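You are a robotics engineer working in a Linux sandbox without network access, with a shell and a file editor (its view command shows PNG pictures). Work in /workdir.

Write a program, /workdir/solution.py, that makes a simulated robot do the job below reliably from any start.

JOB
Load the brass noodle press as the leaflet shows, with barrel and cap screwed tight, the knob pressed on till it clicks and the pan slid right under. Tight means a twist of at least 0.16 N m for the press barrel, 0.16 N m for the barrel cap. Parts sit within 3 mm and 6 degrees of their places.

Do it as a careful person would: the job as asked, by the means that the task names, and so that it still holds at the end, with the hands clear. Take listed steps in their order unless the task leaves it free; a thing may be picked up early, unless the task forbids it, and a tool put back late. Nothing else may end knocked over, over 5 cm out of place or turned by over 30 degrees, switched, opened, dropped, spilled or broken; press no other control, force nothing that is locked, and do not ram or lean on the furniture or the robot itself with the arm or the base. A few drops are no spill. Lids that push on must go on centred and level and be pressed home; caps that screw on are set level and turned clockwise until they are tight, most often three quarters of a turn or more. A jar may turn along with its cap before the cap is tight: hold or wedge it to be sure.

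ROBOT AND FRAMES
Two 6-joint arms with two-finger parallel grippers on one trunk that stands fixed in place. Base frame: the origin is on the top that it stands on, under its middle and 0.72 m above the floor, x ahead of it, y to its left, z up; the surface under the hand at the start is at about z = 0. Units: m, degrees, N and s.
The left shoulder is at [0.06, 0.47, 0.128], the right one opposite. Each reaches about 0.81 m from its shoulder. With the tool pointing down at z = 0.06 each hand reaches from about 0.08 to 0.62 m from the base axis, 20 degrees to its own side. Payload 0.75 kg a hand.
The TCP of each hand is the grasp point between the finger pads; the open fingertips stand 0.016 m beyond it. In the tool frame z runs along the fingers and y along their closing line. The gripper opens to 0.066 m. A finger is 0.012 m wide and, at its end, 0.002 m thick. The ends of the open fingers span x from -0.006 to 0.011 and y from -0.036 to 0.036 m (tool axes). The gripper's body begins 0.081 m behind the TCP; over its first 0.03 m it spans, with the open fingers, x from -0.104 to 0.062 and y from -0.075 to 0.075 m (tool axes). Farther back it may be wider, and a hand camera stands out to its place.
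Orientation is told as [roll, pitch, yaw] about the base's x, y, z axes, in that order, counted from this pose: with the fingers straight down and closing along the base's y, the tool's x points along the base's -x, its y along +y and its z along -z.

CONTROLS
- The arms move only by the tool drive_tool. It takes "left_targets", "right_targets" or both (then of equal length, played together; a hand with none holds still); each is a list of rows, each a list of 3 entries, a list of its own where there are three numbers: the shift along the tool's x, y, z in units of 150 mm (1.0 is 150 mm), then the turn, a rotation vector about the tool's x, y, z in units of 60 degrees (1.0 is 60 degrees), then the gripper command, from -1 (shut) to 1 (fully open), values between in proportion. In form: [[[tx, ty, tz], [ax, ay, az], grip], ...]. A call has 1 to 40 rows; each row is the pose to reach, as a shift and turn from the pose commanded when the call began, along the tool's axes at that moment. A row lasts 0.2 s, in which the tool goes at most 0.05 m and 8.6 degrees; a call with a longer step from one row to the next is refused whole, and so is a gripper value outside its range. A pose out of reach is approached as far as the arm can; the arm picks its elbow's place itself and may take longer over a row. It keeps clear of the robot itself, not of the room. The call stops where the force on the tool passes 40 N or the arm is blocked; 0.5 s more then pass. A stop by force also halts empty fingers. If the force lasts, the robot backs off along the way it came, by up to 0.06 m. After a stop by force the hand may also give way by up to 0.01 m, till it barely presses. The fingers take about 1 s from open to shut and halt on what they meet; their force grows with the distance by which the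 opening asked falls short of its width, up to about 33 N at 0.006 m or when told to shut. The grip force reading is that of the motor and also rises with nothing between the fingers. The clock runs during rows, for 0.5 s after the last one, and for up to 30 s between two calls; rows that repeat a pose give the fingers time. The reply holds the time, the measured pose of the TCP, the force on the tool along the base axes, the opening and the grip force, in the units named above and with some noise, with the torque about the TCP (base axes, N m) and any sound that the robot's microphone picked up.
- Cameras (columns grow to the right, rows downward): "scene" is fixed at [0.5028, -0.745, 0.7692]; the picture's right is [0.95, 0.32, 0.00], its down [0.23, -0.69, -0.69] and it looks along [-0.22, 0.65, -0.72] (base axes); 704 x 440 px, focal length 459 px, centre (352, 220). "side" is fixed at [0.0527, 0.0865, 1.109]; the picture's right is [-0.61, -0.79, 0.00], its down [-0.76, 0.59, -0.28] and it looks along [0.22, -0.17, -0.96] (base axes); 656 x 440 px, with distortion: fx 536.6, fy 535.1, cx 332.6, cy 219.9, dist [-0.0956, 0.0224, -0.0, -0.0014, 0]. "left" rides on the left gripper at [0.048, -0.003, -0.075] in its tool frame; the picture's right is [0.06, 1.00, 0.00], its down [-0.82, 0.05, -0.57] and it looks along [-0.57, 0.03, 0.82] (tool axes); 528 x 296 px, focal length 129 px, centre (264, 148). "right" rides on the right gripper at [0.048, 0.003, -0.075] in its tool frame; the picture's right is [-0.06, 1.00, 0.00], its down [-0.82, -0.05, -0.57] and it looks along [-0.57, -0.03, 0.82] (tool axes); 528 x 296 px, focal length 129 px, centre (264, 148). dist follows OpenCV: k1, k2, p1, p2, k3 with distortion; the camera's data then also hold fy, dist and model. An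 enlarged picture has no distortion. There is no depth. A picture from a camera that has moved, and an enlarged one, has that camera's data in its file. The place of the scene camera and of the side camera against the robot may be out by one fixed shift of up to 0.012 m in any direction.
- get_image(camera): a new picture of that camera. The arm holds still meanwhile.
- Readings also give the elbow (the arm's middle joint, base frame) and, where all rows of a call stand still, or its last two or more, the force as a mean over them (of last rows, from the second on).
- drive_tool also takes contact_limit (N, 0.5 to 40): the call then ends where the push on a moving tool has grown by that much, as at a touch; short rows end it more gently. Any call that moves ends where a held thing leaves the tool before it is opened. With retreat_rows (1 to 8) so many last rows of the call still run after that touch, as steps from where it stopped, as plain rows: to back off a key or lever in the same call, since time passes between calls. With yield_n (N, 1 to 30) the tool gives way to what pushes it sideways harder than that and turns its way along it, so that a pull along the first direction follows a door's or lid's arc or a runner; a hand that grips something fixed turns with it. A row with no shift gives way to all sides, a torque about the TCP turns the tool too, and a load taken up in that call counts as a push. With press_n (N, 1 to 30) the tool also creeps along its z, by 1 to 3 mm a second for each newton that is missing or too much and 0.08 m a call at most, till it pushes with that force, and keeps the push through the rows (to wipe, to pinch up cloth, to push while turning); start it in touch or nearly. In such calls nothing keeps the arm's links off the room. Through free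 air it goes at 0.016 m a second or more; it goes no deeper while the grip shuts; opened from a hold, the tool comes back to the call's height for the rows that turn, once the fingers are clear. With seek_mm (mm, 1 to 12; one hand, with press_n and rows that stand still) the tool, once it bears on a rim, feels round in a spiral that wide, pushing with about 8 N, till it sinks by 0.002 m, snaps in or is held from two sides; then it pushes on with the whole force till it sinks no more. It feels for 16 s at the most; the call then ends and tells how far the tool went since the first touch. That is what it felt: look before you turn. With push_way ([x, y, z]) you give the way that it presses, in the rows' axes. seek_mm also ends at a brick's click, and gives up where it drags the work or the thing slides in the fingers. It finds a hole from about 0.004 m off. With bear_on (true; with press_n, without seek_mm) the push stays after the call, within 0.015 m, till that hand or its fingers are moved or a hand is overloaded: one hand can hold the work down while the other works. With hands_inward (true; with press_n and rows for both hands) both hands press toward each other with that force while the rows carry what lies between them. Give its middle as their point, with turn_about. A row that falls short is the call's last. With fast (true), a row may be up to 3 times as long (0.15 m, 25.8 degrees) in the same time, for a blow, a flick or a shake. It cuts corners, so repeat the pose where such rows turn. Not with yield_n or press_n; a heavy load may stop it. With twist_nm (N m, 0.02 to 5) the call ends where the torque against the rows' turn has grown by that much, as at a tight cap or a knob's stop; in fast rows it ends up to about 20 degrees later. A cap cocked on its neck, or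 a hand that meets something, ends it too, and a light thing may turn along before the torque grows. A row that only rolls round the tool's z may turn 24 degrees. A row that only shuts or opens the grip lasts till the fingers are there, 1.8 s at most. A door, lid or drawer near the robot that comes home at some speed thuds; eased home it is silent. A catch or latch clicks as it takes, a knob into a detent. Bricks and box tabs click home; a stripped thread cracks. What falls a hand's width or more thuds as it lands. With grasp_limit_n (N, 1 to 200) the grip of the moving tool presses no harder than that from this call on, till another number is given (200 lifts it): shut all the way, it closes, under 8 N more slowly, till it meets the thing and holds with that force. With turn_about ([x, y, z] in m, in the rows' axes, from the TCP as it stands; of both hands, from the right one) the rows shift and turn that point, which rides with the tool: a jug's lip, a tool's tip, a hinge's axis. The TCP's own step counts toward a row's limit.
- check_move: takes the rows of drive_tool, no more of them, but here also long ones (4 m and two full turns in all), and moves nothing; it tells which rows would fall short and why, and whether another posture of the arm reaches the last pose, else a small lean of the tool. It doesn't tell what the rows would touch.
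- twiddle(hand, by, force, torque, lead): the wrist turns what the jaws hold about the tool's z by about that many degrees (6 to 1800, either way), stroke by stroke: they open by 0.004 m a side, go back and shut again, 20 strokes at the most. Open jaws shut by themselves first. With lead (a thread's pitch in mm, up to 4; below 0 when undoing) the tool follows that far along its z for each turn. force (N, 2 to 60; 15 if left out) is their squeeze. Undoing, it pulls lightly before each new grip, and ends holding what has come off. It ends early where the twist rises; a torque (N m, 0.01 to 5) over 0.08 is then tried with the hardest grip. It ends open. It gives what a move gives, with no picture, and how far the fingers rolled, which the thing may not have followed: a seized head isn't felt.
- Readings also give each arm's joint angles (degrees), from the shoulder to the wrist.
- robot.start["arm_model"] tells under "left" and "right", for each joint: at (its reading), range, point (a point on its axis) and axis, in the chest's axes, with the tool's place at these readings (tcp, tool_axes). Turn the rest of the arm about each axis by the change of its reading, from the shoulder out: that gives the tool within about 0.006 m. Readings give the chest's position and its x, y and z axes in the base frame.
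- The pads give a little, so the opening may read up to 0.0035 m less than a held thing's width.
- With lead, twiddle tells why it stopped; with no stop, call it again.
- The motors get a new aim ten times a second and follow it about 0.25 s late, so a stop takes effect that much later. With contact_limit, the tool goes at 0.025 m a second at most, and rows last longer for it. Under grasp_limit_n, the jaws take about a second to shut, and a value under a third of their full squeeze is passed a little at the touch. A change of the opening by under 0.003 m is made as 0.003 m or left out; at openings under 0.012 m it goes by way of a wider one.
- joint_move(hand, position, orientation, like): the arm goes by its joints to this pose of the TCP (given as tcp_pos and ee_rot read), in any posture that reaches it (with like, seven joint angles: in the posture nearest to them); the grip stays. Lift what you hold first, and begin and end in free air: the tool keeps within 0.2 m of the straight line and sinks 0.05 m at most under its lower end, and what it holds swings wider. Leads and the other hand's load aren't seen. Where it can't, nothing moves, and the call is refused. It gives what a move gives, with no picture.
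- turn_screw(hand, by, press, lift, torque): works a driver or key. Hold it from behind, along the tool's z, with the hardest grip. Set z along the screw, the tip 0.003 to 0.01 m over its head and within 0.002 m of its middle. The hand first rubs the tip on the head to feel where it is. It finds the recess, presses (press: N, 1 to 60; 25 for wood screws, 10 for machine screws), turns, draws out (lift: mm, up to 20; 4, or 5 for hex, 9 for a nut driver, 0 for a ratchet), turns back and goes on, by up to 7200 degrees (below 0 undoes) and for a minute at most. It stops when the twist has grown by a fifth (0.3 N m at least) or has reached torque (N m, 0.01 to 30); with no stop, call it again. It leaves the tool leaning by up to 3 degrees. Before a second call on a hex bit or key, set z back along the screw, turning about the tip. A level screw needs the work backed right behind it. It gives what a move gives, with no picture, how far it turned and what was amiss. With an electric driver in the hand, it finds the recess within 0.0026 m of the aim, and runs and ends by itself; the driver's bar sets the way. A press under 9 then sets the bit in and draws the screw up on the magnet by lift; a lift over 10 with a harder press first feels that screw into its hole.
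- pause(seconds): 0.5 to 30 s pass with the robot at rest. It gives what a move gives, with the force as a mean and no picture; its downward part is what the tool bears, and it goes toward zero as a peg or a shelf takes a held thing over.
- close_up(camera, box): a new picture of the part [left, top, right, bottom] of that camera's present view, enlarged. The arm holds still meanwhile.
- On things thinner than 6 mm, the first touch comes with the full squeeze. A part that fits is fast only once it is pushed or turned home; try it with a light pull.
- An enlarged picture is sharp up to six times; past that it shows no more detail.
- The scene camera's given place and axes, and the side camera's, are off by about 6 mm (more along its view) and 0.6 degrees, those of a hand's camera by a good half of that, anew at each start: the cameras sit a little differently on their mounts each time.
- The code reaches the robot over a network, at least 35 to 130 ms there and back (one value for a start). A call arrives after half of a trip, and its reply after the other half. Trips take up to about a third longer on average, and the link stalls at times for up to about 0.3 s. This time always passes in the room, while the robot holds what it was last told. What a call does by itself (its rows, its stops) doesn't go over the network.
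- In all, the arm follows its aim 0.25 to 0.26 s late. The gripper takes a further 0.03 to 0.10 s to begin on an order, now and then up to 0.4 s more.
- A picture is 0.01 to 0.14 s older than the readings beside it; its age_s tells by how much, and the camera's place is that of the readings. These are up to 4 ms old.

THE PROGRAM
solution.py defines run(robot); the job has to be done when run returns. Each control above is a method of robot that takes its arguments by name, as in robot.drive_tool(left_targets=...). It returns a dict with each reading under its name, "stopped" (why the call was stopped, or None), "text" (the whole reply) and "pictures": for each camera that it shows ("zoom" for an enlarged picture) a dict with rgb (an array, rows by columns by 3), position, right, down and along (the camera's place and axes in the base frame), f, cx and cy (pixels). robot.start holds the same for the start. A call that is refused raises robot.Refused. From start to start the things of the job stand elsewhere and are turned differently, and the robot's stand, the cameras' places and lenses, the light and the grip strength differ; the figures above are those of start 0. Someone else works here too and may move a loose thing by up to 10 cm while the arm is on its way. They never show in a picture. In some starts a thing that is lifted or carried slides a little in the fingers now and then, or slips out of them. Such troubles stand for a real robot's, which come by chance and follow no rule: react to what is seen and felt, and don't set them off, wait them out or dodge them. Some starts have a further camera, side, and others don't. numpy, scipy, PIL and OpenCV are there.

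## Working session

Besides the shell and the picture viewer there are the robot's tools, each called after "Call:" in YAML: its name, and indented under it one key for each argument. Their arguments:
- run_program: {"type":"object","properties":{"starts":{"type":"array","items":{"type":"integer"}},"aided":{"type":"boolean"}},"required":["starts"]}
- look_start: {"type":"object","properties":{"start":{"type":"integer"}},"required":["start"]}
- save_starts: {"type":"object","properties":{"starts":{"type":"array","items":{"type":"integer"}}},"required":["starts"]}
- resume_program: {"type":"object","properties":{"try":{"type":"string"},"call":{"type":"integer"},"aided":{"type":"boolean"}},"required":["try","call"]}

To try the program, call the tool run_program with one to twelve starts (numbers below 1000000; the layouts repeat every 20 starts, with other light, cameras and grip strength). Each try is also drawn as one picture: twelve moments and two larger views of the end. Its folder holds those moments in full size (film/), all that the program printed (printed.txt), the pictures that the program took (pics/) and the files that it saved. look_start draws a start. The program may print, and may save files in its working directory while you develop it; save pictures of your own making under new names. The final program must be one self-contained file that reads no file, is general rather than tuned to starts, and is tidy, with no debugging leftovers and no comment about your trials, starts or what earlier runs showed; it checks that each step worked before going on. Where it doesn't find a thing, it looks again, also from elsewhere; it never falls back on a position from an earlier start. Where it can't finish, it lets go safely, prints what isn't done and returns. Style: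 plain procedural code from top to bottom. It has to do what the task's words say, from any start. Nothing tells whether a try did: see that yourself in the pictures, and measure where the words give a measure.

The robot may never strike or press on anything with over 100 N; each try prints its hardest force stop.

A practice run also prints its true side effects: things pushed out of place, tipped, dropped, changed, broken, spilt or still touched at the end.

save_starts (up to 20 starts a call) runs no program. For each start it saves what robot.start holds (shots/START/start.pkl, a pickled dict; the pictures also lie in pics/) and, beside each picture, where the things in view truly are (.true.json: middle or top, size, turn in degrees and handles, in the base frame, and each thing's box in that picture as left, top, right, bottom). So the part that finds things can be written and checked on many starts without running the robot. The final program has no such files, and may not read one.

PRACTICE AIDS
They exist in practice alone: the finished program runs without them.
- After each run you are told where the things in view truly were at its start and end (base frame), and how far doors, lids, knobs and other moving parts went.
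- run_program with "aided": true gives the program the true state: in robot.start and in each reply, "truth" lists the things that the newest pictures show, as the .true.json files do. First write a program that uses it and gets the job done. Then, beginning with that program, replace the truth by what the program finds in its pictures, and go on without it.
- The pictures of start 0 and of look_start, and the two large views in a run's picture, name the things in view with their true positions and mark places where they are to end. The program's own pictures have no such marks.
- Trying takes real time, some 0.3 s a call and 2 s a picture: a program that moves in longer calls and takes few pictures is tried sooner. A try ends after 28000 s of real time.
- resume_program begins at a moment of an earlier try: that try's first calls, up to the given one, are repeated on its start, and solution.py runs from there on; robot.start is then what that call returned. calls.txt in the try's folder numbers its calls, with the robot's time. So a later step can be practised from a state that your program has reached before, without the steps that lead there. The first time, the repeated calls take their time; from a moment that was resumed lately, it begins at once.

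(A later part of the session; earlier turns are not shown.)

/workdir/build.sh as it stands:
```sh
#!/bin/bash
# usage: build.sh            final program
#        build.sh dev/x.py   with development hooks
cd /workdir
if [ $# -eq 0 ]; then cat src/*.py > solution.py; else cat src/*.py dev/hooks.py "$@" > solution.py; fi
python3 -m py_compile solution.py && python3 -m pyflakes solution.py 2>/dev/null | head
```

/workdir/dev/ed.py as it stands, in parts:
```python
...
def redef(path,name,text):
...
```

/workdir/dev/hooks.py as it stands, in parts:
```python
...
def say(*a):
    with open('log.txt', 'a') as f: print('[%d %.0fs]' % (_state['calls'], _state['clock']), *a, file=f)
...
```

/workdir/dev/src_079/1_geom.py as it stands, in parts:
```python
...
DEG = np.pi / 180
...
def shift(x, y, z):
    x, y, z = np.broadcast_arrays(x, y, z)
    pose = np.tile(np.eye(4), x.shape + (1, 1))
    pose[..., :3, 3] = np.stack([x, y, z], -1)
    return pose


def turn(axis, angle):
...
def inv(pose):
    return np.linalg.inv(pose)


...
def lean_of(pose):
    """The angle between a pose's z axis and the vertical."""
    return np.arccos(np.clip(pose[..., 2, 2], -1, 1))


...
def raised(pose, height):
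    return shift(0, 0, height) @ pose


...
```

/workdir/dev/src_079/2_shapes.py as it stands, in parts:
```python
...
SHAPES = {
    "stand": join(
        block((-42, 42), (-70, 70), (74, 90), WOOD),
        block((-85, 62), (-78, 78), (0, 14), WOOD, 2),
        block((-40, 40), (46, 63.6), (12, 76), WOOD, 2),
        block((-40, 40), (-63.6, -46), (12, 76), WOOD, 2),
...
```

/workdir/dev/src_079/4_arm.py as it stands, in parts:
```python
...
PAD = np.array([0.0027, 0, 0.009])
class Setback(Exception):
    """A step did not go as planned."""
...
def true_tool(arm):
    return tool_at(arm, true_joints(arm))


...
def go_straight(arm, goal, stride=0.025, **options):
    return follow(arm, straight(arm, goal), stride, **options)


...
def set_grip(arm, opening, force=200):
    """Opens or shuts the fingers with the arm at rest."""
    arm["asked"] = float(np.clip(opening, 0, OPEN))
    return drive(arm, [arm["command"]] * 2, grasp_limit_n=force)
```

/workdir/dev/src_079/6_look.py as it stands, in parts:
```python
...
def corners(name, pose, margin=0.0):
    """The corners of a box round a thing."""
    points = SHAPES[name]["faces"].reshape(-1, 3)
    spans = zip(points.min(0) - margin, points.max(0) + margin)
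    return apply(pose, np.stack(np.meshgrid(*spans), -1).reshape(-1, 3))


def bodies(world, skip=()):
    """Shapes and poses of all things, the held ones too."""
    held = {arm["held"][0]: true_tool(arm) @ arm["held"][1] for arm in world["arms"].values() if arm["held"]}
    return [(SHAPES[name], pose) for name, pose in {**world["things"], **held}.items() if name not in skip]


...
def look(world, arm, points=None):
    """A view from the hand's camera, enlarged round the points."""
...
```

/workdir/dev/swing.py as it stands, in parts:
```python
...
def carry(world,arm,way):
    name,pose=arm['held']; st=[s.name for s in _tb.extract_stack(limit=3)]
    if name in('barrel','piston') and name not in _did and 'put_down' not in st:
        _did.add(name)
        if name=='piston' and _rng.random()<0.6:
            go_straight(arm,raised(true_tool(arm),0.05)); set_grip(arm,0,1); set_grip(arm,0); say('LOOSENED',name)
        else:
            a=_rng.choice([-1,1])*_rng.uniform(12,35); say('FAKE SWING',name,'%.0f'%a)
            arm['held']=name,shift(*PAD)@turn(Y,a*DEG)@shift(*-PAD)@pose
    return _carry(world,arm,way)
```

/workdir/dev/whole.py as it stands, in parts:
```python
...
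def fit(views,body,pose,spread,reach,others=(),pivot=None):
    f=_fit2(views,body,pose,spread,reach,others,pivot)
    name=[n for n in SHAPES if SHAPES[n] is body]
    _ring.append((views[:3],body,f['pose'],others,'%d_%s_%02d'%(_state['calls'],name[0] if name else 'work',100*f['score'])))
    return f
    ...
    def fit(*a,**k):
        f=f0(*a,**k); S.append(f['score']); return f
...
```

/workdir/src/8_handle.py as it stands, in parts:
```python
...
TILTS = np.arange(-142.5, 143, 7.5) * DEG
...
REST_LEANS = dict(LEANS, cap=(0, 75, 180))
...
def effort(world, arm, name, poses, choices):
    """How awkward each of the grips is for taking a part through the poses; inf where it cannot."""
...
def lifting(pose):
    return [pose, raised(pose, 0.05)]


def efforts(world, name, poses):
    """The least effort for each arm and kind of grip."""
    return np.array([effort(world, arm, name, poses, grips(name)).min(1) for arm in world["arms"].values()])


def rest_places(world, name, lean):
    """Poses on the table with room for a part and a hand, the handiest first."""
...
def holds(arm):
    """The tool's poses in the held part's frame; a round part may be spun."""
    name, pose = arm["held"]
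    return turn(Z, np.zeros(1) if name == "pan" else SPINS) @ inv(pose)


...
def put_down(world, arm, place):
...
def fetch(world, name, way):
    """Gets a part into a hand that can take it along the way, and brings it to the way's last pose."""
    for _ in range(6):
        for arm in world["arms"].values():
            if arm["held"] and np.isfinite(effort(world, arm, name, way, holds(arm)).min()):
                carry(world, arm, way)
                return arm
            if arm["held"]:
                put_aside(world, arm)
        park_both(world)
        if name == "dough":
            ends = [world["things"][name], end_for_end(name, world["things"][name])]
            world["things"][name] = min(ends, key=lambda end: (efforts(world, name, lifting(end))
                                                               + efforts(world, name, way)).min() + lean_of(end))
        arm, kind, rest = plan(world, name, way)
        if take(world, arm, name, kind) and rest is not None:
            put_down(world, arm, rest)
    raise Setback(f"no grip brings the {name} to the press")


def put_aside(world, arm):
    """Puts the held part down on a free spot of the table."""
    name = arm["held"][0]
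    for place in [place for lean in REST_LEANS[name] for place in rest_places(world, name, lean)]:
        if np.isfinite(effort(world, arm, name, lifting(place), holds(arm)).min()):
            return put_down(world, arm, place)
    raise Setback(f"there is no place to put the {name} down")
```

View /workdir/dev/a.png

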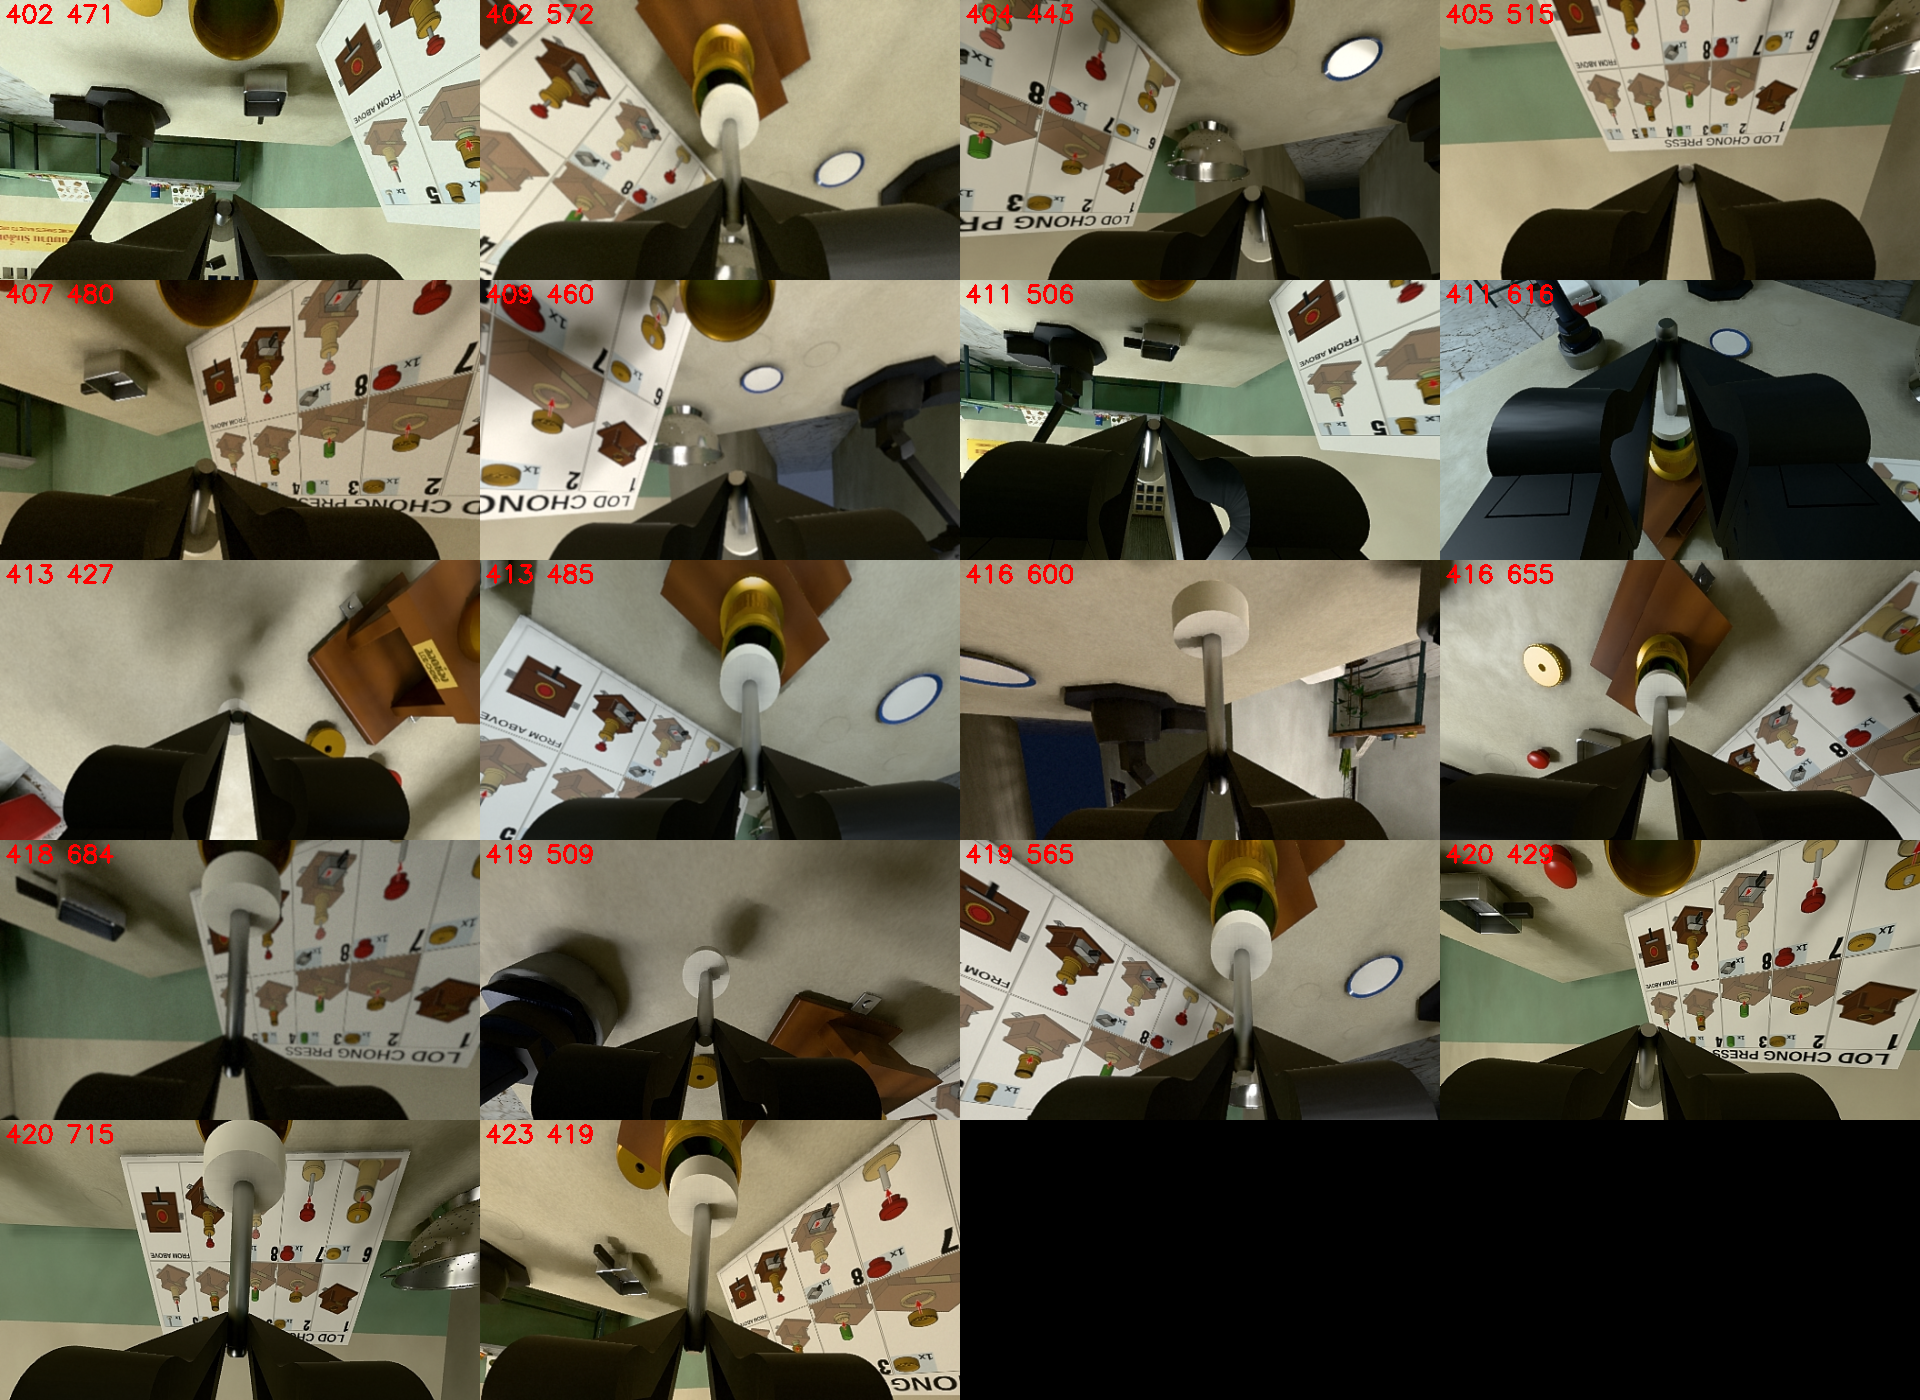

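```bash
cd /workdir; for r in runs/08[0-3]_start*; do grep -A2 -E "LOOSENED" $r/log.txt | cut -c1-110 | sed "s|^|${r##*/} |"; done; grep -B6 -A4 REFUSED runs/083_start423/log.txt | cut -c1-700
```

```text
083_start402 [469 576s] LOOSENED piston
083_start402 [471 581s] SWUNG piston False by 0 lean 1 [0.49 0.51 0.53 0.4  0.4  0.36 0.38 0.39 0.37 0.39 0.41 0.42 0.45 0.
083_start402 [472 586s] WATCH right tilt 48 [ -62.54 -121.11  282.84]
083_start404 [441 534s] LOOSENED piston
083_start404 [443 540s] SWUNG piston False by -0 lean 1 [0.34 0.33 0.16 0.16 0.18 0.17 0.17 0.15 0.19 0.31 0.24 0.18 0.26 0
083_start404 [444 546s] WATCH left tilt 48 [-73.92 112.84 285.93]
083_start405 [513 610s] LOOSENED piston
083_start405 [515 616s] SWUNG piston False by 0 lean 1 [0.38 0.34 0.45 0.38 0.39 0.34 0.44 0.49 0.44 0.37 0.43 0.47 0.31 0.
083_start405 [516 621s] WATCH left tilt 41 [-52.5  106.28 301.18]
083_start407 [478 631s] LOOSENED piston
083_start407 [480 638s] SWUNG piston False by -0 lean 1 [0.46 0.45 0.24 0.37 0.34 0.43 0.41 0.29 0.31 0.38 0.33 0.34 0.37 0
083_start407 [481 644s] WATCH right tilt 48 [ -72.75 -110.74  282.6 ]
083_start409 [458 583s] LOOSENED piston
083_start409 [460 589s] SWUNG piston False by 0 lean 1 [0.44 0.4  0.16 0.2  0.2  0.17 0.17 0.17 0.18 0.32 0.22 0.25 0.26 0.
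083_start409 [461 595s] WATCH left tilt 49 [-59.74 120.19 291.48]
083_start411 [504 685s] LOOSENED piston
083_start411 [506 690s] SWUNG piston False by -0 lean 1 [0.49 0.46 0.32 0.45 0.41 0.34 0.34 0.37 0.3  0.39 0.36 0.28 0.36 0
083_start411 [507 695s] WATCH right tilt 48 [ -67.32 -113.88  284.93]
083_start413 [420 498s] LOOSENED piston
083_start413 [422 504s] SWUNG piston True by 33 lean 32 [0.29 0.33 0.37 0.36 0.45 0.33 0.47 0.44 0.44 0.4  0.83 0.81 0.28 0
083_start413 [422 504s] PRINT Setback: the left hand has no grip for the piston.
083_start419 [502 611s] LOOSENED piston
083_start419 [504 617s] SWUNG piston True by -51 lean 50 [0.51 0.4  0.87 0.45 0.37 0.46 0.41 0.3  0.31 0.38 0.44 0.39 0.32 
083_start419 [504 617s] PRINT Setback: the left hand has no grip for the piston.
083_start420 [427 524s] LOOSENED piston
083_start420 [429 530s] SWUNG piston False by 0 lean 1 [0.3  0.33 0.4  0.42 0.38 0.42 0.43 0.32 0.34 0.43 0.31 0.4  0.4  0.
083_start420 [430 536s] WATCH right tilt 48 [ -68.32 -113.76  287.31]
083_start423 [417 528s] LOOSENED piston
083_start423 [419 532s] SWUNG piston False by 0 lean 0 [0.44 0.41 0.35 0.4  0.38 0.47 0.49 0.9  0.62 0.58 0.49 0.49 0.37 0.
083_start423 [420 538s] WATCH right tilt 48 [ -52.13 -122.89  288.92]
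[362 406s] ===== piston cpu 89
[363 409s] LAY [0.18 0.02 0.02] 75.0
[365 437s]  fit piston 0.79 n179 moved [ 3.05 -0.38  0.89] [-0.16 -0.1   2.45] sd [1.3  0.33 0.48 0.29 0.39 7.46]
[365 437s]  fit piston 0.79 n179 moved [ 8.88 -4.11  0.88] [-0.15 -0.11  2.09] sd [1.31 0.33 0.48 0.29 0.39 7.54]
[367 439s]  fit piston 0.60 n76 moved [-2.36  0.82 -0.59] [-0.07  0.05 -0.36] sd [1.32 1.14 0.28 0.37 0.39 8.13]
[367 439s]  fit piston 0.85 n92 moved [  8.12 -10.27  -1.25] [ 0.14 -0.09 -3.47] sd [1.4  1.29 0.3  0.35 0.37 8.14]
[367 439s]   REFUSED drive_tool {'right_targets': [[[-0.00815192521576987, -0.019836179630309907, 0.04921699596618608], [0.026990828768099846, -0.1720215035500157, -0.07225033806676505], 0.20606060606060606]]} ['take', 'reach_round', 'creep', 'creep', 'steer', 'steer', 'drive', 'drive', 'g']
[367 439s] PRINT Setback: row 1 steps farther than a row can; nothing moved.
[368 440s]   push [0. 0. 0.] read [0.2, -2.7, 1.3] None z 126.6
[392 472s] SURVEY {'piston': ([193.0, -213.0, 44.0], 0)} stand [329.99  97.06]
[392 472s] PLAN piston left 25 45.0 None 1.0s
```

```bash
cd /workdir/dev; python3 - <<'EOF'
from ed import *
redef('8_handle.py','has_swung','''
def swing_fits(world, arm):
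    """Scores and holds of the held part, fitted at a range of swings round the pads. The middle one is no swing."""
    name, pose = arm["held"]
    swung = shift(*PAD) @ turn(Y, np.arange(-70, 71, 10) * DEG) @ shift(*-PAD) @ pose
    view = look(world, arm, corners(name, true_tool(arm) @ swung).reshape(-1, 3))
    tool, others, spread = view["tool"], bodies(world, [name]), [0.006, 0.002, 0.006, 0.03, 0.12, 0.06]
    fits = [fit([view], SHAPES[name], tool @ guess, spread, 0.009, others, tool @ shift(*PAD)) for guess in swung]
    return [found["score"] for found in fits], [inv(tool) @ found["pose"] for found in fits]


def has_swung(world, arm):
    """Tells whether a long part has swung round between the pads. If so, it measures how the part sits now.

    A piston that should hang straight down but is out of sight swings back by its weight when the grip is eased.
    """
    name, pose = arm["held"]
    scores, poses = swing_fits(world, arm)
    if name == "piston" and max(scores) < 0.6 and lean_of(true_tool(arm) @ pose) < 10 * DEG:
        set_grip(arm, 0, 1)
        set_grip(arm, 0)
        scores, poses = swing_fits(world, arm)
    if max(scores) < max(scores[len(scores) // 2] + 0.2, 0.6):
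        return False
    arm["held"] = name, poses[np.argmax(scores)]
    return True
''')
EOF
cd /workdir; sed -e 's/_rng.random()<0.6/True/' -e "s/if name in('barrel','piston') and name not in _did/if name=='piston' and name not in _did/" dev/swing.py > dev/swing2.py; echo "STEPS=STEPS[:4]" >> dev/swing2.py; ./build.sh dev/dbg.py dev/whole.py dev/swing2.py; awk 'length>120{print FILENAME": "FNR}' src/*.py
```

```text
(no output)
```

Call:
run_program:
  starts: [404,405,407,409,411,420,402,416]
  aided: true

```text
start 404: the program ran to its end; ended at 636 s after 501 calls; force stops 0; side effects: none; picture: runs/084_start404/film.png
truly, at the start (base frame, m): die cup middle [0.128, 0.111, 0.009], turned -25.0 degrees; pandan dough middle [0.195, 0.1, 0.023], turned 5.0 degrees; piston middle [0.514, -0.098, 0.044], turned 40.0 degrees; catch pan middle [0.251, -0.366, 0.02], turned -145.0 degrees; press barrel middle [0.386, 0.138, 0.026], turned -136.0 degrees; barrel cap middle [0.199, -0.111, 0.009], turned 91.0 degrees; push knob middle [0.265, -0.158, 0.016], turned 174.0 degrees; flat dough saucer middle [0.29, 0.25, 0.003], turned -90.0 degrees; leaflet middle [0.686, -0.034, 0.133], turned -92.0 degrees
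truly, at the end (base frame, m): die cup middle [0.38, -0.05, 0.099], turned -31.0 degrees; pandan dough middle [0.38, -0.05, 0.116], turned -13.0 degrees; piston middle [0.38, -0.049, 0.182], turned 51.0 degrees; catch pan middle [0.251, -0.366, 0.02], turned -145.0 degrees; press barrel middle [0.38, -0.05, 0.13], turned 158.0 degrees; barrel cap middle [0.199, -0.111, 0.009], turned 91.0 degrees; push knob middle [0.265, -0.158, 0.016], turned 174.0 degrees; flat dough saucer middle [0.29, 0.25, 0.003], turned -90.0 degrees
Setback: the right hand has no grip for the piston.
The press is loaded.

start 405: the program ran to its end; ended at 778 s after 643 calls; force stops 0; side effects: none; picture: runs/084_start405/film.png
truly, at the start (base frame, m): die cup middle [0.144, 0.06, 0.009], turned 175.0 degrees; pandan dough middle [0.186, 0.117, 0.023], turned -20.0 degrees; piston middle [0.43, -0.194, 0.044], turned 68.0 degrees; catch pan middle [0.392, -0.352, 0.02], turned 32.0 degrees; press barrel middle [0.411, 0.233, 0.026], turned -74.0 degrees; barrel cap middle [0.321, -0.197, 0.009], turned 7.0 degrees; push knob middle [0.081, -0.124, 0.016], turned -8.0 degrees; flat dough saucer middle [0.24, 0.3, 0.003], turned -90.0 degrees; leaflet middle [0.6, 0.001, 0.133], turned -88.0 degrees
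truly, at the end (base frame, m): die cup middle [0.33, 0.0, 0.099], turned 154.0 degrees; pandan dough middle [0.331, 0.0, 0.116], turned -10.0 degrees; piston middle [0.33, 0.0, 0.182], turned 43.0 degrees; catch pan middle [0.392, -0.352, 0.02], turned 32.0 degrees; press barrel middle [0.33, 0.0, 0.13], turned 128.0 degrees; barrel cap middle [0.321, -0.197, 0.009], turned 7.0 degrees; push knob middle [0.081, -0.124, 0.016], turned -8.0 degrees; flat dough saucer middle [0.24, 0.3, 0.003], turned -90.0 degrees
Setback: the piston does not go into its place.
The press is loaded.

start 407: the program ran to its end; ended at 624 s after 499 calls; force stops 0; side effects: none; picture: runs/084_start407/film.png
truly, at the start (base frame, m): die cup middle [0.148, -0.151, 0.009], turned -125.0 degrees; pandan dough middle [0.24, 0.078, 0.023], turned 64.0 degrees; piston middle [0.175, -0.064, 0.044], turned -32.0 degrees; catch pan middle [0.447, -0.434, 0.02], turned -23.0 degrees; press barrel middle [0.408, 0.14, 0.026], turned 132.0 degrees; barrel cap middle [0.258, -0.203, 0.009], turned -67.0 degrees; push knob middle [0.27, -0.327, 0.016], turned -129.0 degrees; leaflet middle [0.615, -0.054, 0.133], turned -94.0 degrees; flat dough saucer middle [0.24, 0.25, 0.003], turned -90.0 degrees
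truly, at the end (base frame, m): die cup middle [0.33, -0.05, 0.099], turned -139.0 degrees; pandan dough middle [0.331, -0.05, 0.116], turned 68.0 degrees; piston middle [0.33, -0.05, 0.182], turned -113.0 degrees; catch pan middle [0.447, -0.434, 0.02], turned -23.0 degrees; press barrel middle [0.33, -0.05, 0.13], turned 166.0 degrees; barrel cap middle [0.258, -0.203, 0.009], turned -67.0 degrees; push knob middle [0.27, -0.327, 0.016], turned -129.0 degrees; flat dough saucer middle [0.24, 0.25, 0.003], turned -90.0 degrees
Setback: the left hand has no grip for the piston.
The press is loaded.

start 409: the program ran to its end; ended at 655 s after 520 calls; force stops 0; side effects: none; picture: runs/084_start409/film.png
truly, at the start (base frame, m): die cup middle [0.124, -0.11, 0.009], turned 120.0 degrees; pandan dough middle [0.383, 0.336, 0.029], turned 82.0 degrees; piston middle [0.04, -0.147, 0.044], turned 20.0 degrees; catch pan middle [0.307, -0.44, 0.02], turned 91.0 degrees; press barrel middle [0.257, 0.136, 0.026], turned -174.0 degrees; barrel cap middle [0.307, -0.218, 0.009], turned -93.0 degrees; push knob middle [0.186, -0.365, 0.016], turned 63.0 degrees; flat dough saucer middle [0.362, 0.305, 0.003], turned -86.0 degrees; colander middle [0.62, 0.39, 0.063], turned -82.0 degrees; leaflet middle [0.533, -0.095, 0.133], turned -85.0 degrees
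truly, at the end (base frame, m): die cup middle [0.33, -0.05, 0.099], turned 103.0 degrees; pandan dough middle [0.33, -0.05, 0.116], turned 48.0 degrees; piston middle [0.33, -0.05, 0.182], turned 163.0 degrees; catch pan middle [0.307, -0.44, 0.02], turned 91.0 degrees; press barrel middle [0.33, -0.05, 0.13], turned 93.0 degrees; barrel cap middle [0.307, -0.218, 0.009], turned -93.0 degrees; push knob middle [0.186, -0.365, 0.016], turned 63.0 degrees; flat dough saucer middle [0.362, 0.305, 0.003], turned -86.0 degrees
Setback: the piston slipped out of the fingers.
The press is loaded.

start 411: the program ran to its end; ended at 875 s after 692 calls; force stops 0; side effects: none; picture: runs/084_start411/film.png
truly, at the start (base frame, m): die cup middle [0.263, 0.108, 0.009], turned 34.0 degrees; pandan dough middle [0.413, 0.262, 0.023], turned 166.0 degrees; piston middle [0.349, -0.257, 0.044], turned 146.0 degrees; catch pan middle [0.321, -0.377, 0.02], turned -96.0 degrees; press barrel middle [0.465, -0.008, 0.026], turned 35.0 degrees; barrel cap middle [0.219, -0.166, 0.009], turned 133.0 degrees; push knob middle [0.07, -0.186, 0.016], turned 109.0 degrees; flat dough saucer middle [0.24, 0.25, 0.003], turned -90.0 degrees; leaflet middle [0.633, -0.035, 0.133], turned -90.0 degrees
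truly, at the end (base frame, m): die cup middle [0.33, -0.05, 0.099], turned 34.0 degrees; pandan dough middle [0.33, -0.049, 0.116], turned 132.0 degrees; piston middle [0.329, -0.05, 0.182], turned 91.0 degrees; catch pan middle [0.321, -0.377, 0.02], turned -96.0 degrees; press barrel middle [0.33, -0.05, 0.13], turned 79.0 degrees; barrel cap middle [0.219, -0.166, 0.009], turned 133.0 degrees; push knob middle [0.07, -0.186, 0.016], turned 109.0 degrees; flat dough saucer middle [0.24, 0.25, 0.003], turned -90.0 degrees
Setback: the fingers do not get round the piston.
Setback: the piston does not go into its place.
The press is loaded.

start 420: the program ran to its end; ended at 662 s after 501 calls; force stops 0; side effects: lod piston is still touched; picture: runs/084_start420/film.png
truly, at the start (base frame, m): die cup middle [0.118, -0.005, 0.009], turned 62.0 degrees; pandan dough middle [0.218, 0.289, 0.023], turned 11.0 degrees; piston middle [0.164, -0.271, 0.044], turned 170.0 degrees; catch pan middle [0.469, -0.33, 0.02], turned 157.0 degrees; press barrel middle [0.478, 0.2, 0.026], turned 30.0 degrees; barrel cap middle [0.316, -0.121, 0.009], turned -36.0 degrees; push knob middle [0.478, -0.156, 0.016], turned -50.0 degrees; flat dough saucer middle [0.29, 0.35, 0.003], turned -90.0 degrees; leaflet middle [0.681, 0.077, 0.133], turned -86.0 degrees
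truly, at the end (base frame, m): die cup middle [0.38, 0.05, 0.099], turned 94.0 degrees; pandan dough middle [0.381, 0.051, 0.116], turned 4.0 degrees; piston middle [0.224, 0.057, 0.365], turned -87.0 degrees; catch pan middle [0.469, -0.33, 0.02], turned 157.0 degrees; press barrel middle [0.38, 0.05, 0.13], turned 54.0 degrees; barrel cap middle [0.316, -0.121, 0.009], turned -36.0 degrees; push knob middle [0.478, -0.156, 0.016], turned -50.0 degrees
Setback: the piston is not where it was.
Setback: the left hand has no grip for the piston.
Setback: the left hand has no grip for the piston.
Setback: there is no place to put the piston down.
Setback: there is no place to put the piston down.
Setback: there is no place to put the piston down.
Setback: there is no place to put the piston down.
Setback: there is no place to put the piston down.
Setback: there is no place to put the piston down.
Setback: there is no place to put the piston down.
Stopping: the piston could not be fitted. Not fitted: piston, cap, knob, pan
The hands are not clear: there is no place to put the piston down.
The hands are not clear: there is no place to put the piston down.
The hands are not clear: there is no place to put the piston down.

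start 402: the program ran to its end; ended at 587 s after 500 calls; force stops 0; side effects: none; picture: runs/084_start402/film.png
truly, at the start (base frame, m): die cup middle [0.16, 0.015, 0.009], turned -82.0 degrees; pandan dough middle [0.336, 0.281, 0.023], turned 105.0 degrees; piston middle [0.132, -0.195, 0.044], turned 1.0 degrees; catch pan middle [0.414, -0.344, 0.02], turned 8.0 degrees; press barrel middle [0.321, 0.177, 0.026], turned 78.0 degrees; barrel cap middle [0.217, -0.149, 0.009], turned -159.0 degrees; push knob middle [0.334, -0.193, 0.016], turned 24.0 degrees; leaflet middle [0.565, 0.0, 0.133], turned -91.0 degrees; flat dough saucer middle [0.24, 0.3, 0.003], turned -90.0 degrees
truly, at the end (base frame, m): die cup middle [0.33, 0.0, 0.099], turned -105.0 degrees; pandan dough middle [0.33, 0.001, 0.116], turned 89.0 degrees; piston middle [0.331, 0.0, 0.182], turned -19.0 degrees; catch pan middle [0.414, -0.344, 0.02], turned 8.0 degrees; press barrel middle [0.33, 0.0, 0.13], turned 133.0 degrees; barrel cap middle [0.217, -0.149, 0.009], turned -159.0 degrees; push knob middle [0.334, -0.193, 0.016], turned 24.0 degrees; flat dough saucer middle [0.24, 0.3, 0.003], turned -90.0 degrees
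Setback: the piston slipped out of the fingers.
The press is loaded.

start 416: the program ran to its end; ended at 687 s after 540 calls; force stops 0; side effects: none; picture: runs/084_start416/film.png
truly, at the start (base frame, m): die cup middle [0.395, 0.425, 0.009], turned 52.0 degrees; pandan dough middle [0.361, 0.249, 0.023], turned -111.0 degrees; piston middle [0.461, -0.173, 0.044], turned -147.0 degrees; catch pan middle [0.333, -0.15, 0.02], turned 18.0 degrees; press barrel middle [0.471, 0.264, 0.026], turned -97.0 degrees; barrel cap middle [0.186, -0.022, 0.009], turned -159.0 degrees; push knob middle [0.217, -0.208, 0.016], turned -115.0 degrees; flat dough saucer middle [0.24, 0.4, 0.003], turned -90.0 degrees; leaflet middle [0.628, 0.129, 0.133], turned -92.0 degrees
truly, at the end (base frame, m): die cup middle [0.33, 0.099, 0.099], turned 20.0 degrees; pandan dough middle [0.331, 0.1, 0.116], turned -135.0 degrees; piston middle [0.331, 0.099, 0.182], turned -1.0 degrees; catch pan middle [0.333, -0.15, 0.02], turned 18.0 degrees; press barrel middle [0.33, 0.1, 0.13], turned -145.0 degrees; barrel cap middle [0.186, -0.022, 0.009], turned -159.0 degrees; push knob middle [0.217, -0.208, 0.016], turned -115.0 degrees; flat dough saucer middle [0.24, 0.4, 0.003], turned -90.0 degrees
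Setback: the right hand has no grip for the piston.
The press is loaded.
```

```bash
cd /workdir; for s in 420 404 405 407 409 411 402 416; do echo == $s; grep -E "SWUNG piston|LOOSENED|LAY|PRINT|GRASP piston|AIM piston|RELEASE piston" runs/084_start$s/log.txt | cut -c1-260 | head -22; done
```

```text
== 420
[355 417s] LAY [ 0.21 -0.19  0.02] -52.5
[377 465s] GRASP piston right opening 8.6 est [-213.79 -322.92   43.92] truth ([0.164, -0.27, 0.044], 0, 171.0) tilt 53
[381 471s] SWUNG piston False by -0 lean 100 [0.21 0.18 0.22 0.25 0.36 0.53 0.61 0.83 0.45 0.38 0.38 0.19 0.15 0.12 0.08] truth ([0.178, -0.16, 0.064], 101, 26.0)
[390 481s] RELEASE piston [ 0.4 -1.9 -2.2] [-1.5  3.   0.4]
[409 505s] PRINT Setback: the piston is not where it was.
[458 594s] GRASP piston left opening 8.6 est [-213.34 -215.61   15.13] truth ([0.163, -0.169, 0.012], 100, 32.0) tilt 40
[463 600s] LOOSENED piston
[465 606s] SWUNG piston True by -71 lean 72 [0.65 0.54 0.41 0.48 0.49 0.61 0.53 0.4  0.48 0.49 0.63 0.6  0.63 0.56 0.44] truth ([0.414, 0.051, 0.281], 116, -96.0)
[465 606s] PRINT Setback: the left hand has no grip for the piston.
[470 614s] SWUNG piston True by -59 lean 160 [0.54 0.62 0.61 0.54 0.54 0.51 0.5  0.42 0.48 0.37 0.33 0.3  0.27 0.21 0.26] truth ([0.237, 0.002, 0.053], 87, -89.0)
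[470 614s] PRINT Setback: the left hand has no grip for the piston.
[473 620s] PRINT Setback: there is no place to put the piston down.
[476 624s] PRINT Setback: there is no place to put the piston down.
[479 629s] PRINT Setback: there is no place to put the piston down.
[482 634s] PRINT Setback: there is no place to put the piston down.
[485 638s] PRINT Setback: there is no place to put the piston down.
[488 643s] PRINT Setback: there is no place to put the piston down.
[492 649s] PRINT Setback: there is no place to put the piston down.
[492 649s] PRINT Stopping: the piston could not be fitted. Not fitted: piston, cap, knob, pan
[495 653s] PRINT The hands are not clear: there is no place to put the piston down.
[498 658s] PRINT The hands are not clear: there is no place to put the piston down.
[501 662s] PRINT The hands are not clear: there is no place to put the piston down.
== 404
[373 433s] LAY [ 0.11 -0.21  0.02] 75.0
[394 477s] GRASP piston right opening 8.8 est [135.13 -46.94  46.27] truth ([0.515, -0.098, 0.044], 1, 40.0) tilt 72
[396 478s] PRINT Setback: the right hand has no grip for the piston.
[401 495s] SWUNG piston False by 0 lean 0 [0.42 0.46 0.41 0.32 0.4  0.4  0.89 0.88 0.88 0.76 0.66 0.44 0.24 0.17 0.25] truth ([0.177, 0.035, 0.092], 0, 74.0)
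[411 506s] RELEASE piston [-2.4 -2.8 -0.4] [-2.1 -1.6  0.5]
[453 585s] GRASP piston right opening 8.8 est [-201.7    90.45   44.23] truth ([0.179, 0.041, 0.044], 1, 75.0) tilt 22
[458 591s] LOOSENED piston
[460 594s] SWUNG piston False by 0 lean 0 [0.43 0.52 0.4  0.26 0.3  0.33 0.76 0.82 0.83 0.39 0.37 0.35 0.33 0.33 0.33] truth ([0.387, -0.05, 0.235], 0, 51.0)
[465 600s] AIM piston views 4 est [  7.3   -0.14 237.06] 0.3 true [  8.   0. 236.] 0 rod 
[472 604s] AIM piston views 4 est [ -0.91  -0.55 217.61] 0.7 true [ -1.  -1. 217.] 1 rod 
[493 620s] AIM piston views 4 est [ -0.51   0.6  184.44] 0.3 true [  0.   1. 183.] 1 rod 
[494 624s] RELEASE piston [5.6 7.3 1.5] [0.3 1.  2.2]
[501 636s] PRINT The press is loaded.
== 405
[372 411s] LAY [0.19 0.19 0.02] -59.99999999999999
[392 459s] GRASP piston right opening 8.8 est [ 100.35 -193.81   45.2 ] truth ([0.43, -0.194, 0.044], 0, 68.0) tilt 61
[396 499s] SWUNG piston False by 0 lean 100 [0.31 0.28 0.25 0.29 0.42 0.49 0.53 0.56 0.58 0.53 0.4  0.45 0.32 0.24 0.1 ] truth ([0.156, 0.159, 0.056], 97, 128.0)
[404 508s] RELEASE piston [ 0.1 -1.6 -0.6] [-0.5  1.9 -0.1]
[431 542s] GRASP piston right opening 8.8 est [-168.85  162.71   12.68] truth ([0.163, 0.162, 0.012], 100, 125.0) tilt 42
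[436 548s] LOOSENED piston
[441 560s] SWUNG piston False by 0 lean 1 [0.46 0.4  0.45 0.37 0.37 0.47 0.54 0.42 0.53 0.59 0.47 0.3  0.32 0.34 0.36 0.46 0.43 0.51 0.31 0.56 0.59 0.54 0.55 0.65 0.64 0.61 0.3  0.18 0.19 0.25] truth ([0.341, -0.01, 0.226], 20, 72.0)
[446 565s] AIM piston views 4 est [  7.35  -6.   232.03] 1.1 true [ 11. -10. 225.] 20 rod 
[452 569s] AIM piston views 4 est [  0.13  -2.15 222.16] 0.4 true [  4.  -6. 215.] 20 rod 
[462 576s] AIM piston views 4 est [ -0.49  -1.8  222.33] 0.6 true [  2.  -6. 214.] 20 rod 
[467 579s] AIM piston views 4 est [  1.69  -4.64 234.6 ] 1.3 true [  5.  -8. 226.] 21 rod 
[490 596s] AIM piston views 4 est [ -1.94   2.16 220.98] 2.8 true [  1.  -2. 213.] 22 rod 
[497 601s] AIM piston views 4 est [ -2.45   2.06 221.02] 3.0 true [  1.  -2. 213.] 22 rod 
[502 604s] AIM piston views 4 est [  0.49  -2.63 234.27] 0.4 true [  4.  -6. 226.] 20 rod 
[509 609s] AIM piston views 4 est [  0.22  -2.87 223.75] 0.5 true [  3.  -6. 215.] 20 rod 
[519 616s] AIM piston views 4 est [ -1.16  -3.43 224.2 ] 2.0 true [  2.  -6. 215.] 20 rod 
[524 619s] AIM piston views 4 est [  1.76  -5.76 234.86] 0.7 true [  6.  -9. 226.] 20 rod 
[536 627s] AIM piston views 4 est [ -2.14   2.67 221.96] 2.7 true [  1.  -1. 213.] 22 rod 
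[543 632s] AIM piston views 4 est [ -2.64   2.69 221.55] 2.9 true [  1.  -1. 213.] 23 rod 
[544 634s] PRINT Setback: the piston does not go into its place.
[554 650s] SWUNG piston False by 0 lean 0 [0.05 0.11 0.12 0.26 0.48 0.57 0.8  0.62 0.54 0.53 0.51 0.57 0.23 0.14 0.1 ] truth ([0.141, 0.078, 0.084], 20, 71.0)
[560 658s] RELEASE piston [ 1.3  1.2 -0.3] [ 1.1  2.  -0.7]
== 407
[368 416s] LAY [ 0.19 -0.03  0.02] -59.99999999999999
[391 468s] GRASP piston left opening 8.8 est [-157.18  -14.25   43.64] truth ([0.173, -0.065, 0.045], 2, -34.0) tilt 59
[393 470s] PRINT Setback: the left hand has no grip for the piston.
[399 486s] SWUNG piston False by 0 lean 0 [0.37 0.34 0.52 0.6  0.62 0.59 0.85 0.85 0.81 0.64 0.63 0.45 0.21 0.15 0.15] truth ([0.135, -0.08, 0.094], 1, -103.0)
[410 497s] RELEASE piston [ 0.6 -0.6 -1.4] [-0.7  2.6 -2. ]
[453 575s] GRASP piston right opening 8.8 est [-196.36  -32.7    45.87] truth ([0.135, -0.084, 0.044], 0, -103.0) tilt 15
[458 581s] LOOSENED piston
[460 584s] SWUNG piston False by 0 lean 0 [0.59 0.46 0.53 0.62 0.43 0.41 0.37 0.91 0.68 0.41 0.42 0.36 0.36 0.35 0.35] truth ([0.331, -0.054, 0.235], 1, -113.0)
[465 589s] AIM piston views 4 est [  1.39  -4.18 236.32] 0.5 true [  1.  -4. 235.] 1 rod 
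[472 594s] AIM piston views 4 est [ -0.42   0.73 218.85] 0.2 true [ -1.   1. 218.] 0 rod 
[491 608s] AIM piston views 4 est [ -0.05   0.   183.74] 0.5 true [ -0.   0. 183.] 0 rod 
[492 612s] RELEASE piston [5.6 6.9 2.2] [-3.7 -4.4 -2.6]
[499 624s] PRINT The press is loaded.
== 409
[364 411s] LAY [0.22 0.1  0.02] 59.99999999999999
[386 462s] GRASP piston left opening 8.7 est [-289.16  -99.07   45.13] truth ([0.039, -0.146, 0.044], 0, 20.0) tilt 59
[390 471s] SWUNG piston False by -0 lean 101 [0.37 0.32 0.29 0.34 0.35 0.37 0.46 0.9  0.46 0.45 0.28 0.35 0.41 0.31 0.17] truth ([0.223, 0.139, 0.064], 101, 157.0)
[399 482s] RELEASE piston [-0.3 -0.3 -2. ] [ 0.8 -1.1 -0.9]
[426 515s] GRASP piston left opening 8.7 est [-111.29  188.57   12.08] truth ([0.228, 0.138, 0.013], 100, 162.0) tilt 42
[429 520s] PRINT Setback: the piston slipped out of the fingers.
[477 607s] GRASP piston left opening 8.7 est [-72.27 210.55  12.1 ] truth ([0.263, 0.161, 0.013], 101, 12.0) tilt 42
[481 617s] SWUNG piston False by -0 lean 1 [0.37 0.55 0.44 0.47 0.47 0.33 0.43 0.91 0.91 0.52 0.49 0.47 0.45 0.42 0.42] truth ([0.328, -0.049, 0.231], 1, 163.0)
[486 622s] AIM piston views 4 est [ -0.94   0.38 232.56] 0.9 true [ -1.   0. 231.] 1 rod 
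[492 625s] AIM piston views 4 est [ -0.57   1.11 218.75] 0.2 true [ -0.   1. 217.] 0 rod 
[512 640s] AIM piston views 4 est [ -0.16   0.5  182.84] 0.3 true [ -0.   0. 182.] 1 rod 
[513 643s] RELEASE piston [-0.7 -1.   1.9] [-3.8  3.1 -0.1]
[520 655s] PRINT The press is loaded.
== 411
[398 476s] LAY [ 0.11 -0.03  0.02] -59.99999999999999
[421 523s] GRASP piston right opening 8.7 est [  17.39 -205.62   46.06] truth ([0.349, -0.257, 0.044], 0, 146.0) tilt 65
[425 534s] SWUNG piston False by 0 lean 100 [0.4  0.33 0.34 0.5  0.52 0.44 0.62 0.86 0.78 0.6  0.66 0.41 0.27 0.16 0.09] truth ([0.138, -0.058, 0.058], 100, -165.0)
[433 543s] RELEASE piston [ 0.4  2.5 -2.9] [-0.1 -0.7  0. ]
[459 575s] PRINT Setback: the fingers do not get round the piston.
[510 662s] GRASP piston right opening 8.7 est [-191.58  -11.27   12.12] truth ([0.142, -0.057, 0.013], 100, 94.0) tilt 42
[515 668s] LOOSENED piston
[520 679s] SWUNG piston False by 0 lean 1 [0.46 0.38 0.37 0.2  0.14 0.21 0.21 0.2  0.24 0.21 0.21 0.2  0.24 0.22 0.29 0.23 0.45 0.52 0.34 0.33 0.3  0.31 0.48 0.48 0.63 0.67 0.56 0.52 0.36 0.35] truth ([0.334, -0.064, 0.216], 19, 101.0)
[525 685s] AIM piston views 4 est [  3.83  -2.37 228.23] 1.2 true [  4. -14. 216.] 19 rod 
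[533 690s] AIM piston views 4 est [ -0.95  -0.89 228.96] 1.1 true [ -0. -10. 215.] 19 rod 
[539 694s] AIM piston views 4 est [ -1.05  -0.37 229.83] 1.2 true [ -0. -10. 215.] 20 rod 
[544 697s] AIM piston views 4 est [ -0.43   0.6  230.99] 0.6 true [ -0.  -8. 216.] 19 rod 
[551 702s] AIM piston views 4 est [ -1.01   0.3  230.07] 0.7 true [ -0.  -7. 214.] 19 rod 
[556 705s] AIM piston views 4 est [ -0.69   0.54 230.32] 0.7 true [ -0.  -7. 214.] 19 rod 
[561 708s] AIM piston views 4 est [  1.68  -1.35 233.51] 1.0 true [  2.  -9. 218.] 19 rod 
[568 713s] AIM piston views 4 est [ -0.9    1.86 229.05] 1.1 true [ -0.  -6. 214.] 20 rod 
[573 716s] AIM piston views 4 est [ -0.9    0.87 229.41] 1.3 true [ -0.  -6. 214.] 20 rod 
[578 719s] AIM piston views 4 est [  0.55  -0.19 230.6 ] 0.8 true [  1.  -7. 215.] 21 rod 
[585 723s] AIM piston views 4 est [  0.29  -0.17 229.4 ] 1.3 true [  1.  -8. 215.] 20 rod 
[590 726s] AIM piston views 4 est [ -0.43  -0.07 229.  ] 1.4 true [ -0.  -7. 214.] 20 rod 
[591 730s] PRINT Setback: the piston does not go into its place.
[604 749s] SWUNG piston False by 0 lean 1 [0.5  0.39 0.37 0.3  0.29 0.35 0.36 0.36 0.45 0.48 0.41 0.28 0.19 0.18 0.12 0.49 0.41 0.31 0.32 0.34 0.29 0.36 0.36 0.47 0.48 0.4  0.34 0.19 0.2  0.17] truth ([0.137, 0.073, 0.075], 21, 132.0)
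== 402
[387 413s] LAY [ 0.08 -0.18  0.02] 75.0
[409 458s] GRASP piston right opening 8.7 est [-194.08 -198.69   45.37] truth ([0.131, -0.195, 0.044], 1, 0.0) tilt 71
[410 460s] PRINT Setback: the piston slipped out of the fingers.
[456 542s] GRASP piston right opening 8.7 est [-199.62 -194.52   44.69] truth ([0.13, -0.193, 0.044], 0, -10.0) tilt 22
[461 547s] LOOSENED piston
[463 550s] SWUNG piston False by -0 lean 0 [0.53 0.53 0.49 0.41 0.37 0.4  0.41 0.75 0.59 0.37 0.32 0.4  0.35 0.4  0.36] truth ([0.329, 0.001, 0.234], 1, -19.0)
[468 555s] AIM piston views 4 est [ -0.85   1.8  234.88] 0.9 true [ -1.   1. 234.] 1 rod 
[474 559s] AIM piston views 4 est [ -0.09  -0.69 219.76] 0.5 true [ -0.  -1. 219.] 1 rod 
[492 572s] AIM piston views 4 est [  0.4   -0.22 184.97] 1.5 true [  1.   0. 183.] 0 rod 
[493 575s] RELEASE piston [6.  9.6 3. ] [ 1.8  2.7 -2. ]
[500 587s] PRINT The press is loaded.
== 416
[368 404s] LAY [ 0.13 -0.11  0.02] 59.99999999999999
[391 454s] GRASP piston right opening 8.7 est [ 132.16 -272.63   45.89] truth ([0.46, -0.174, 0.045], 2, -146.0) tilt 63
[395 469s] SWUNG piston False by 0 lean 100 [0.41 0.42 0.36 0.46 0.35 0.47 0.49 0.84 0.84 0.37 0.35 0.35 0.34 0.2  0.21] truth ([0.097, -0.144, 0.061], 100, -50.0)
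[402 478s] RELEASE piston [-0.9  1.2 -0.3] [ 3.6 -9.2  7.5]
[426 514s] GRASP piston right opening 8.7 est [-228.17 -247.31   12.35] truth ([0.099, -0.144, 0.013], 101, -50.0) tilt 43
[431 520s] LOOSENED piston
[436 531s] SWUNG piston True by 25 lean 26 [0.28 0.3  0.33 0.26 0.21 0.2  0.23 0.22 0.19 0.23 0.33 0.4  0.4  0.33 0.26 0.41 0.41 0.38 0.33 0.35 0.31 0.23 0.31 0.4  0.65 0.66 0.51 0.39 0.39 0.33] truth ([0.324, 0.09, 0.221], 16, 150.0)
[436 531s] PRINT Setback: the right hand has no grip for the piston.
[441 542s] SWUNG piston False by 0 lean 100 [0.42 0.43 0.41 0.37 0.42 0.52 0.48 0.62 0.59 0.58 0.46 0.43 0.24 0.19 0.27] truth ([0.12, 0.119, 0.071], 91, -86.0)
[453 555s] RELEASE piston [-0.3  6.6 -1.4] [-0.7  3.3  0.4]
[498 639s] GRASP piston left opening 8.7 est [-212.36   18.65   12.4 ] truth ([0.121, 0.121, 0.013], 101, -85.0) tilt 42
[502 648s] SWUNG piston False by 0 lean 1 [0.45 0.43 0.46 0.44 0.44 0.44 0.46 0.9  0.89 0.5  0.47 0.48 0.48 0.46 0.44] truth ([0.328, 0.101, 0.226], 1, -2.0)
[507 654s] AIM piston views 4 est [ -1.72   1.34 226.23] 0.6 true [ -2.   1. 225.] 1 rod 
[513 657s] AIM piston views 4 est [  0.77   1.35 221.93] 0.6 true [  1.   1. 221.] 1 rod 
[532 671s] AIM piston views 4 est [  0.99  -0.28 182.17] 0.6 true [  1.   0. 182.] 0 rod 
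[533 674s] RELEASE piston [0.5 0.2 1.9] [ 2.  -0.8  1.3]
[540 687s] PRINT The press is loaded.
```

```bash
cd /workdir/dev; python3 - <<'EOF'
from ed import *
redef('8_handle.py','has_swung','''
def has_swung(world, arm):
    """Tells whether a long part has swung round between the pads. If so, it measures how the part sits now.

    A piston that should hang straight down but is out of sight swings back by its weight when the grip is eased.
    """
    name, pose = arm["held"]
    scores, poses = swing_fits(world, arm)
    clear = 0.7 if name == "piston" else 0.6
    if name == "piston" and max(scores) < clear and lean_of(true_tool(arm) @ pose) < 10 * DEG:
        set_grip(arm, 0, 1)
        set_grip(arm, 0)
        scores, poses = swing_fits(world, arm)
    if max(scores) < max(scores[len(scores) // 2] + 0.2, clear):
        return False
    arm["held"] = name, poses[np.argmax(scores)]
    return True
''')
redef('8_handle.py','put_aside','''
def put_aside(world, arm):
    """Puts the held part down on a free spot of the table; as a last resort, at a lean from which it topples."""
    name = arm["held"][0]
    for lean in (*REST_LEANS[name], 45, 135, 180):
        for place in rest_places(world, name, lean):
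            if np.isfinite(effort(world, arm, name, lifting(place), holds(arm)).min()):
                return put_down(world, arm, place)
    raise Setback(f"there is no place to put the {name} down")
''')
EOF
cd /workdir; cat > dev/swing2.py <<'EOF'

# practice only: lays the piston down, and lets it swing in the fingers once it is taken lying
_rng=np.random.default_rng(); _did=[]
_plan3=plan
def plan(world,name,way):
    if name=='piston' and 'loose' not in _did and _did.count('lay')<3 and lean_of(world['things'][name])<0.3:
        _did.append('lay'); first=efforts(world,name,lifting(world['things'][name])); P=rest_places(world,name,100.5)
        C=[first+efforts(world,name,lifting(p)) for p in P]; ok=[k for k in range(len(P)) if C[k].min()<min(c.min() for c in C)+0.5]
        if ok:
            k=_rng.choice(ok); which,kind=np.unravel_index(np.argmin(C[k]),C[k].shape); say('LAY',P[k][:3,3],TILTS[kind]/DEG)
            return list(world['arms'].values())[which],kind,P[k]
    return _plan3(world,name,way)
_carry=carry
def carry(world,arm,way):
    name,pose=arm['held']; st=[s.name for s in _tb.extract_stack(limit=3)]
    if name=='piston' and 'loose' not in _did and 'put_down' not in st and lean_of(true_tool(arm)@pose)>1:
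        _did.append('loose')
        go_straight(arm,raised(true_tool(arm),0.05)); set_grip(arm,0,1); set_grip(arm,0); say('LOOSENED',name)
    return _carry(world,arm,way)
STEPS=STEPS[:4]
EOF
./build.sh dev/dbg.py dev/whole.py dev/swing2.py; awk 'length>120{print FILENAME": "FNR}' src/*.py
```

```text
(no output)
```

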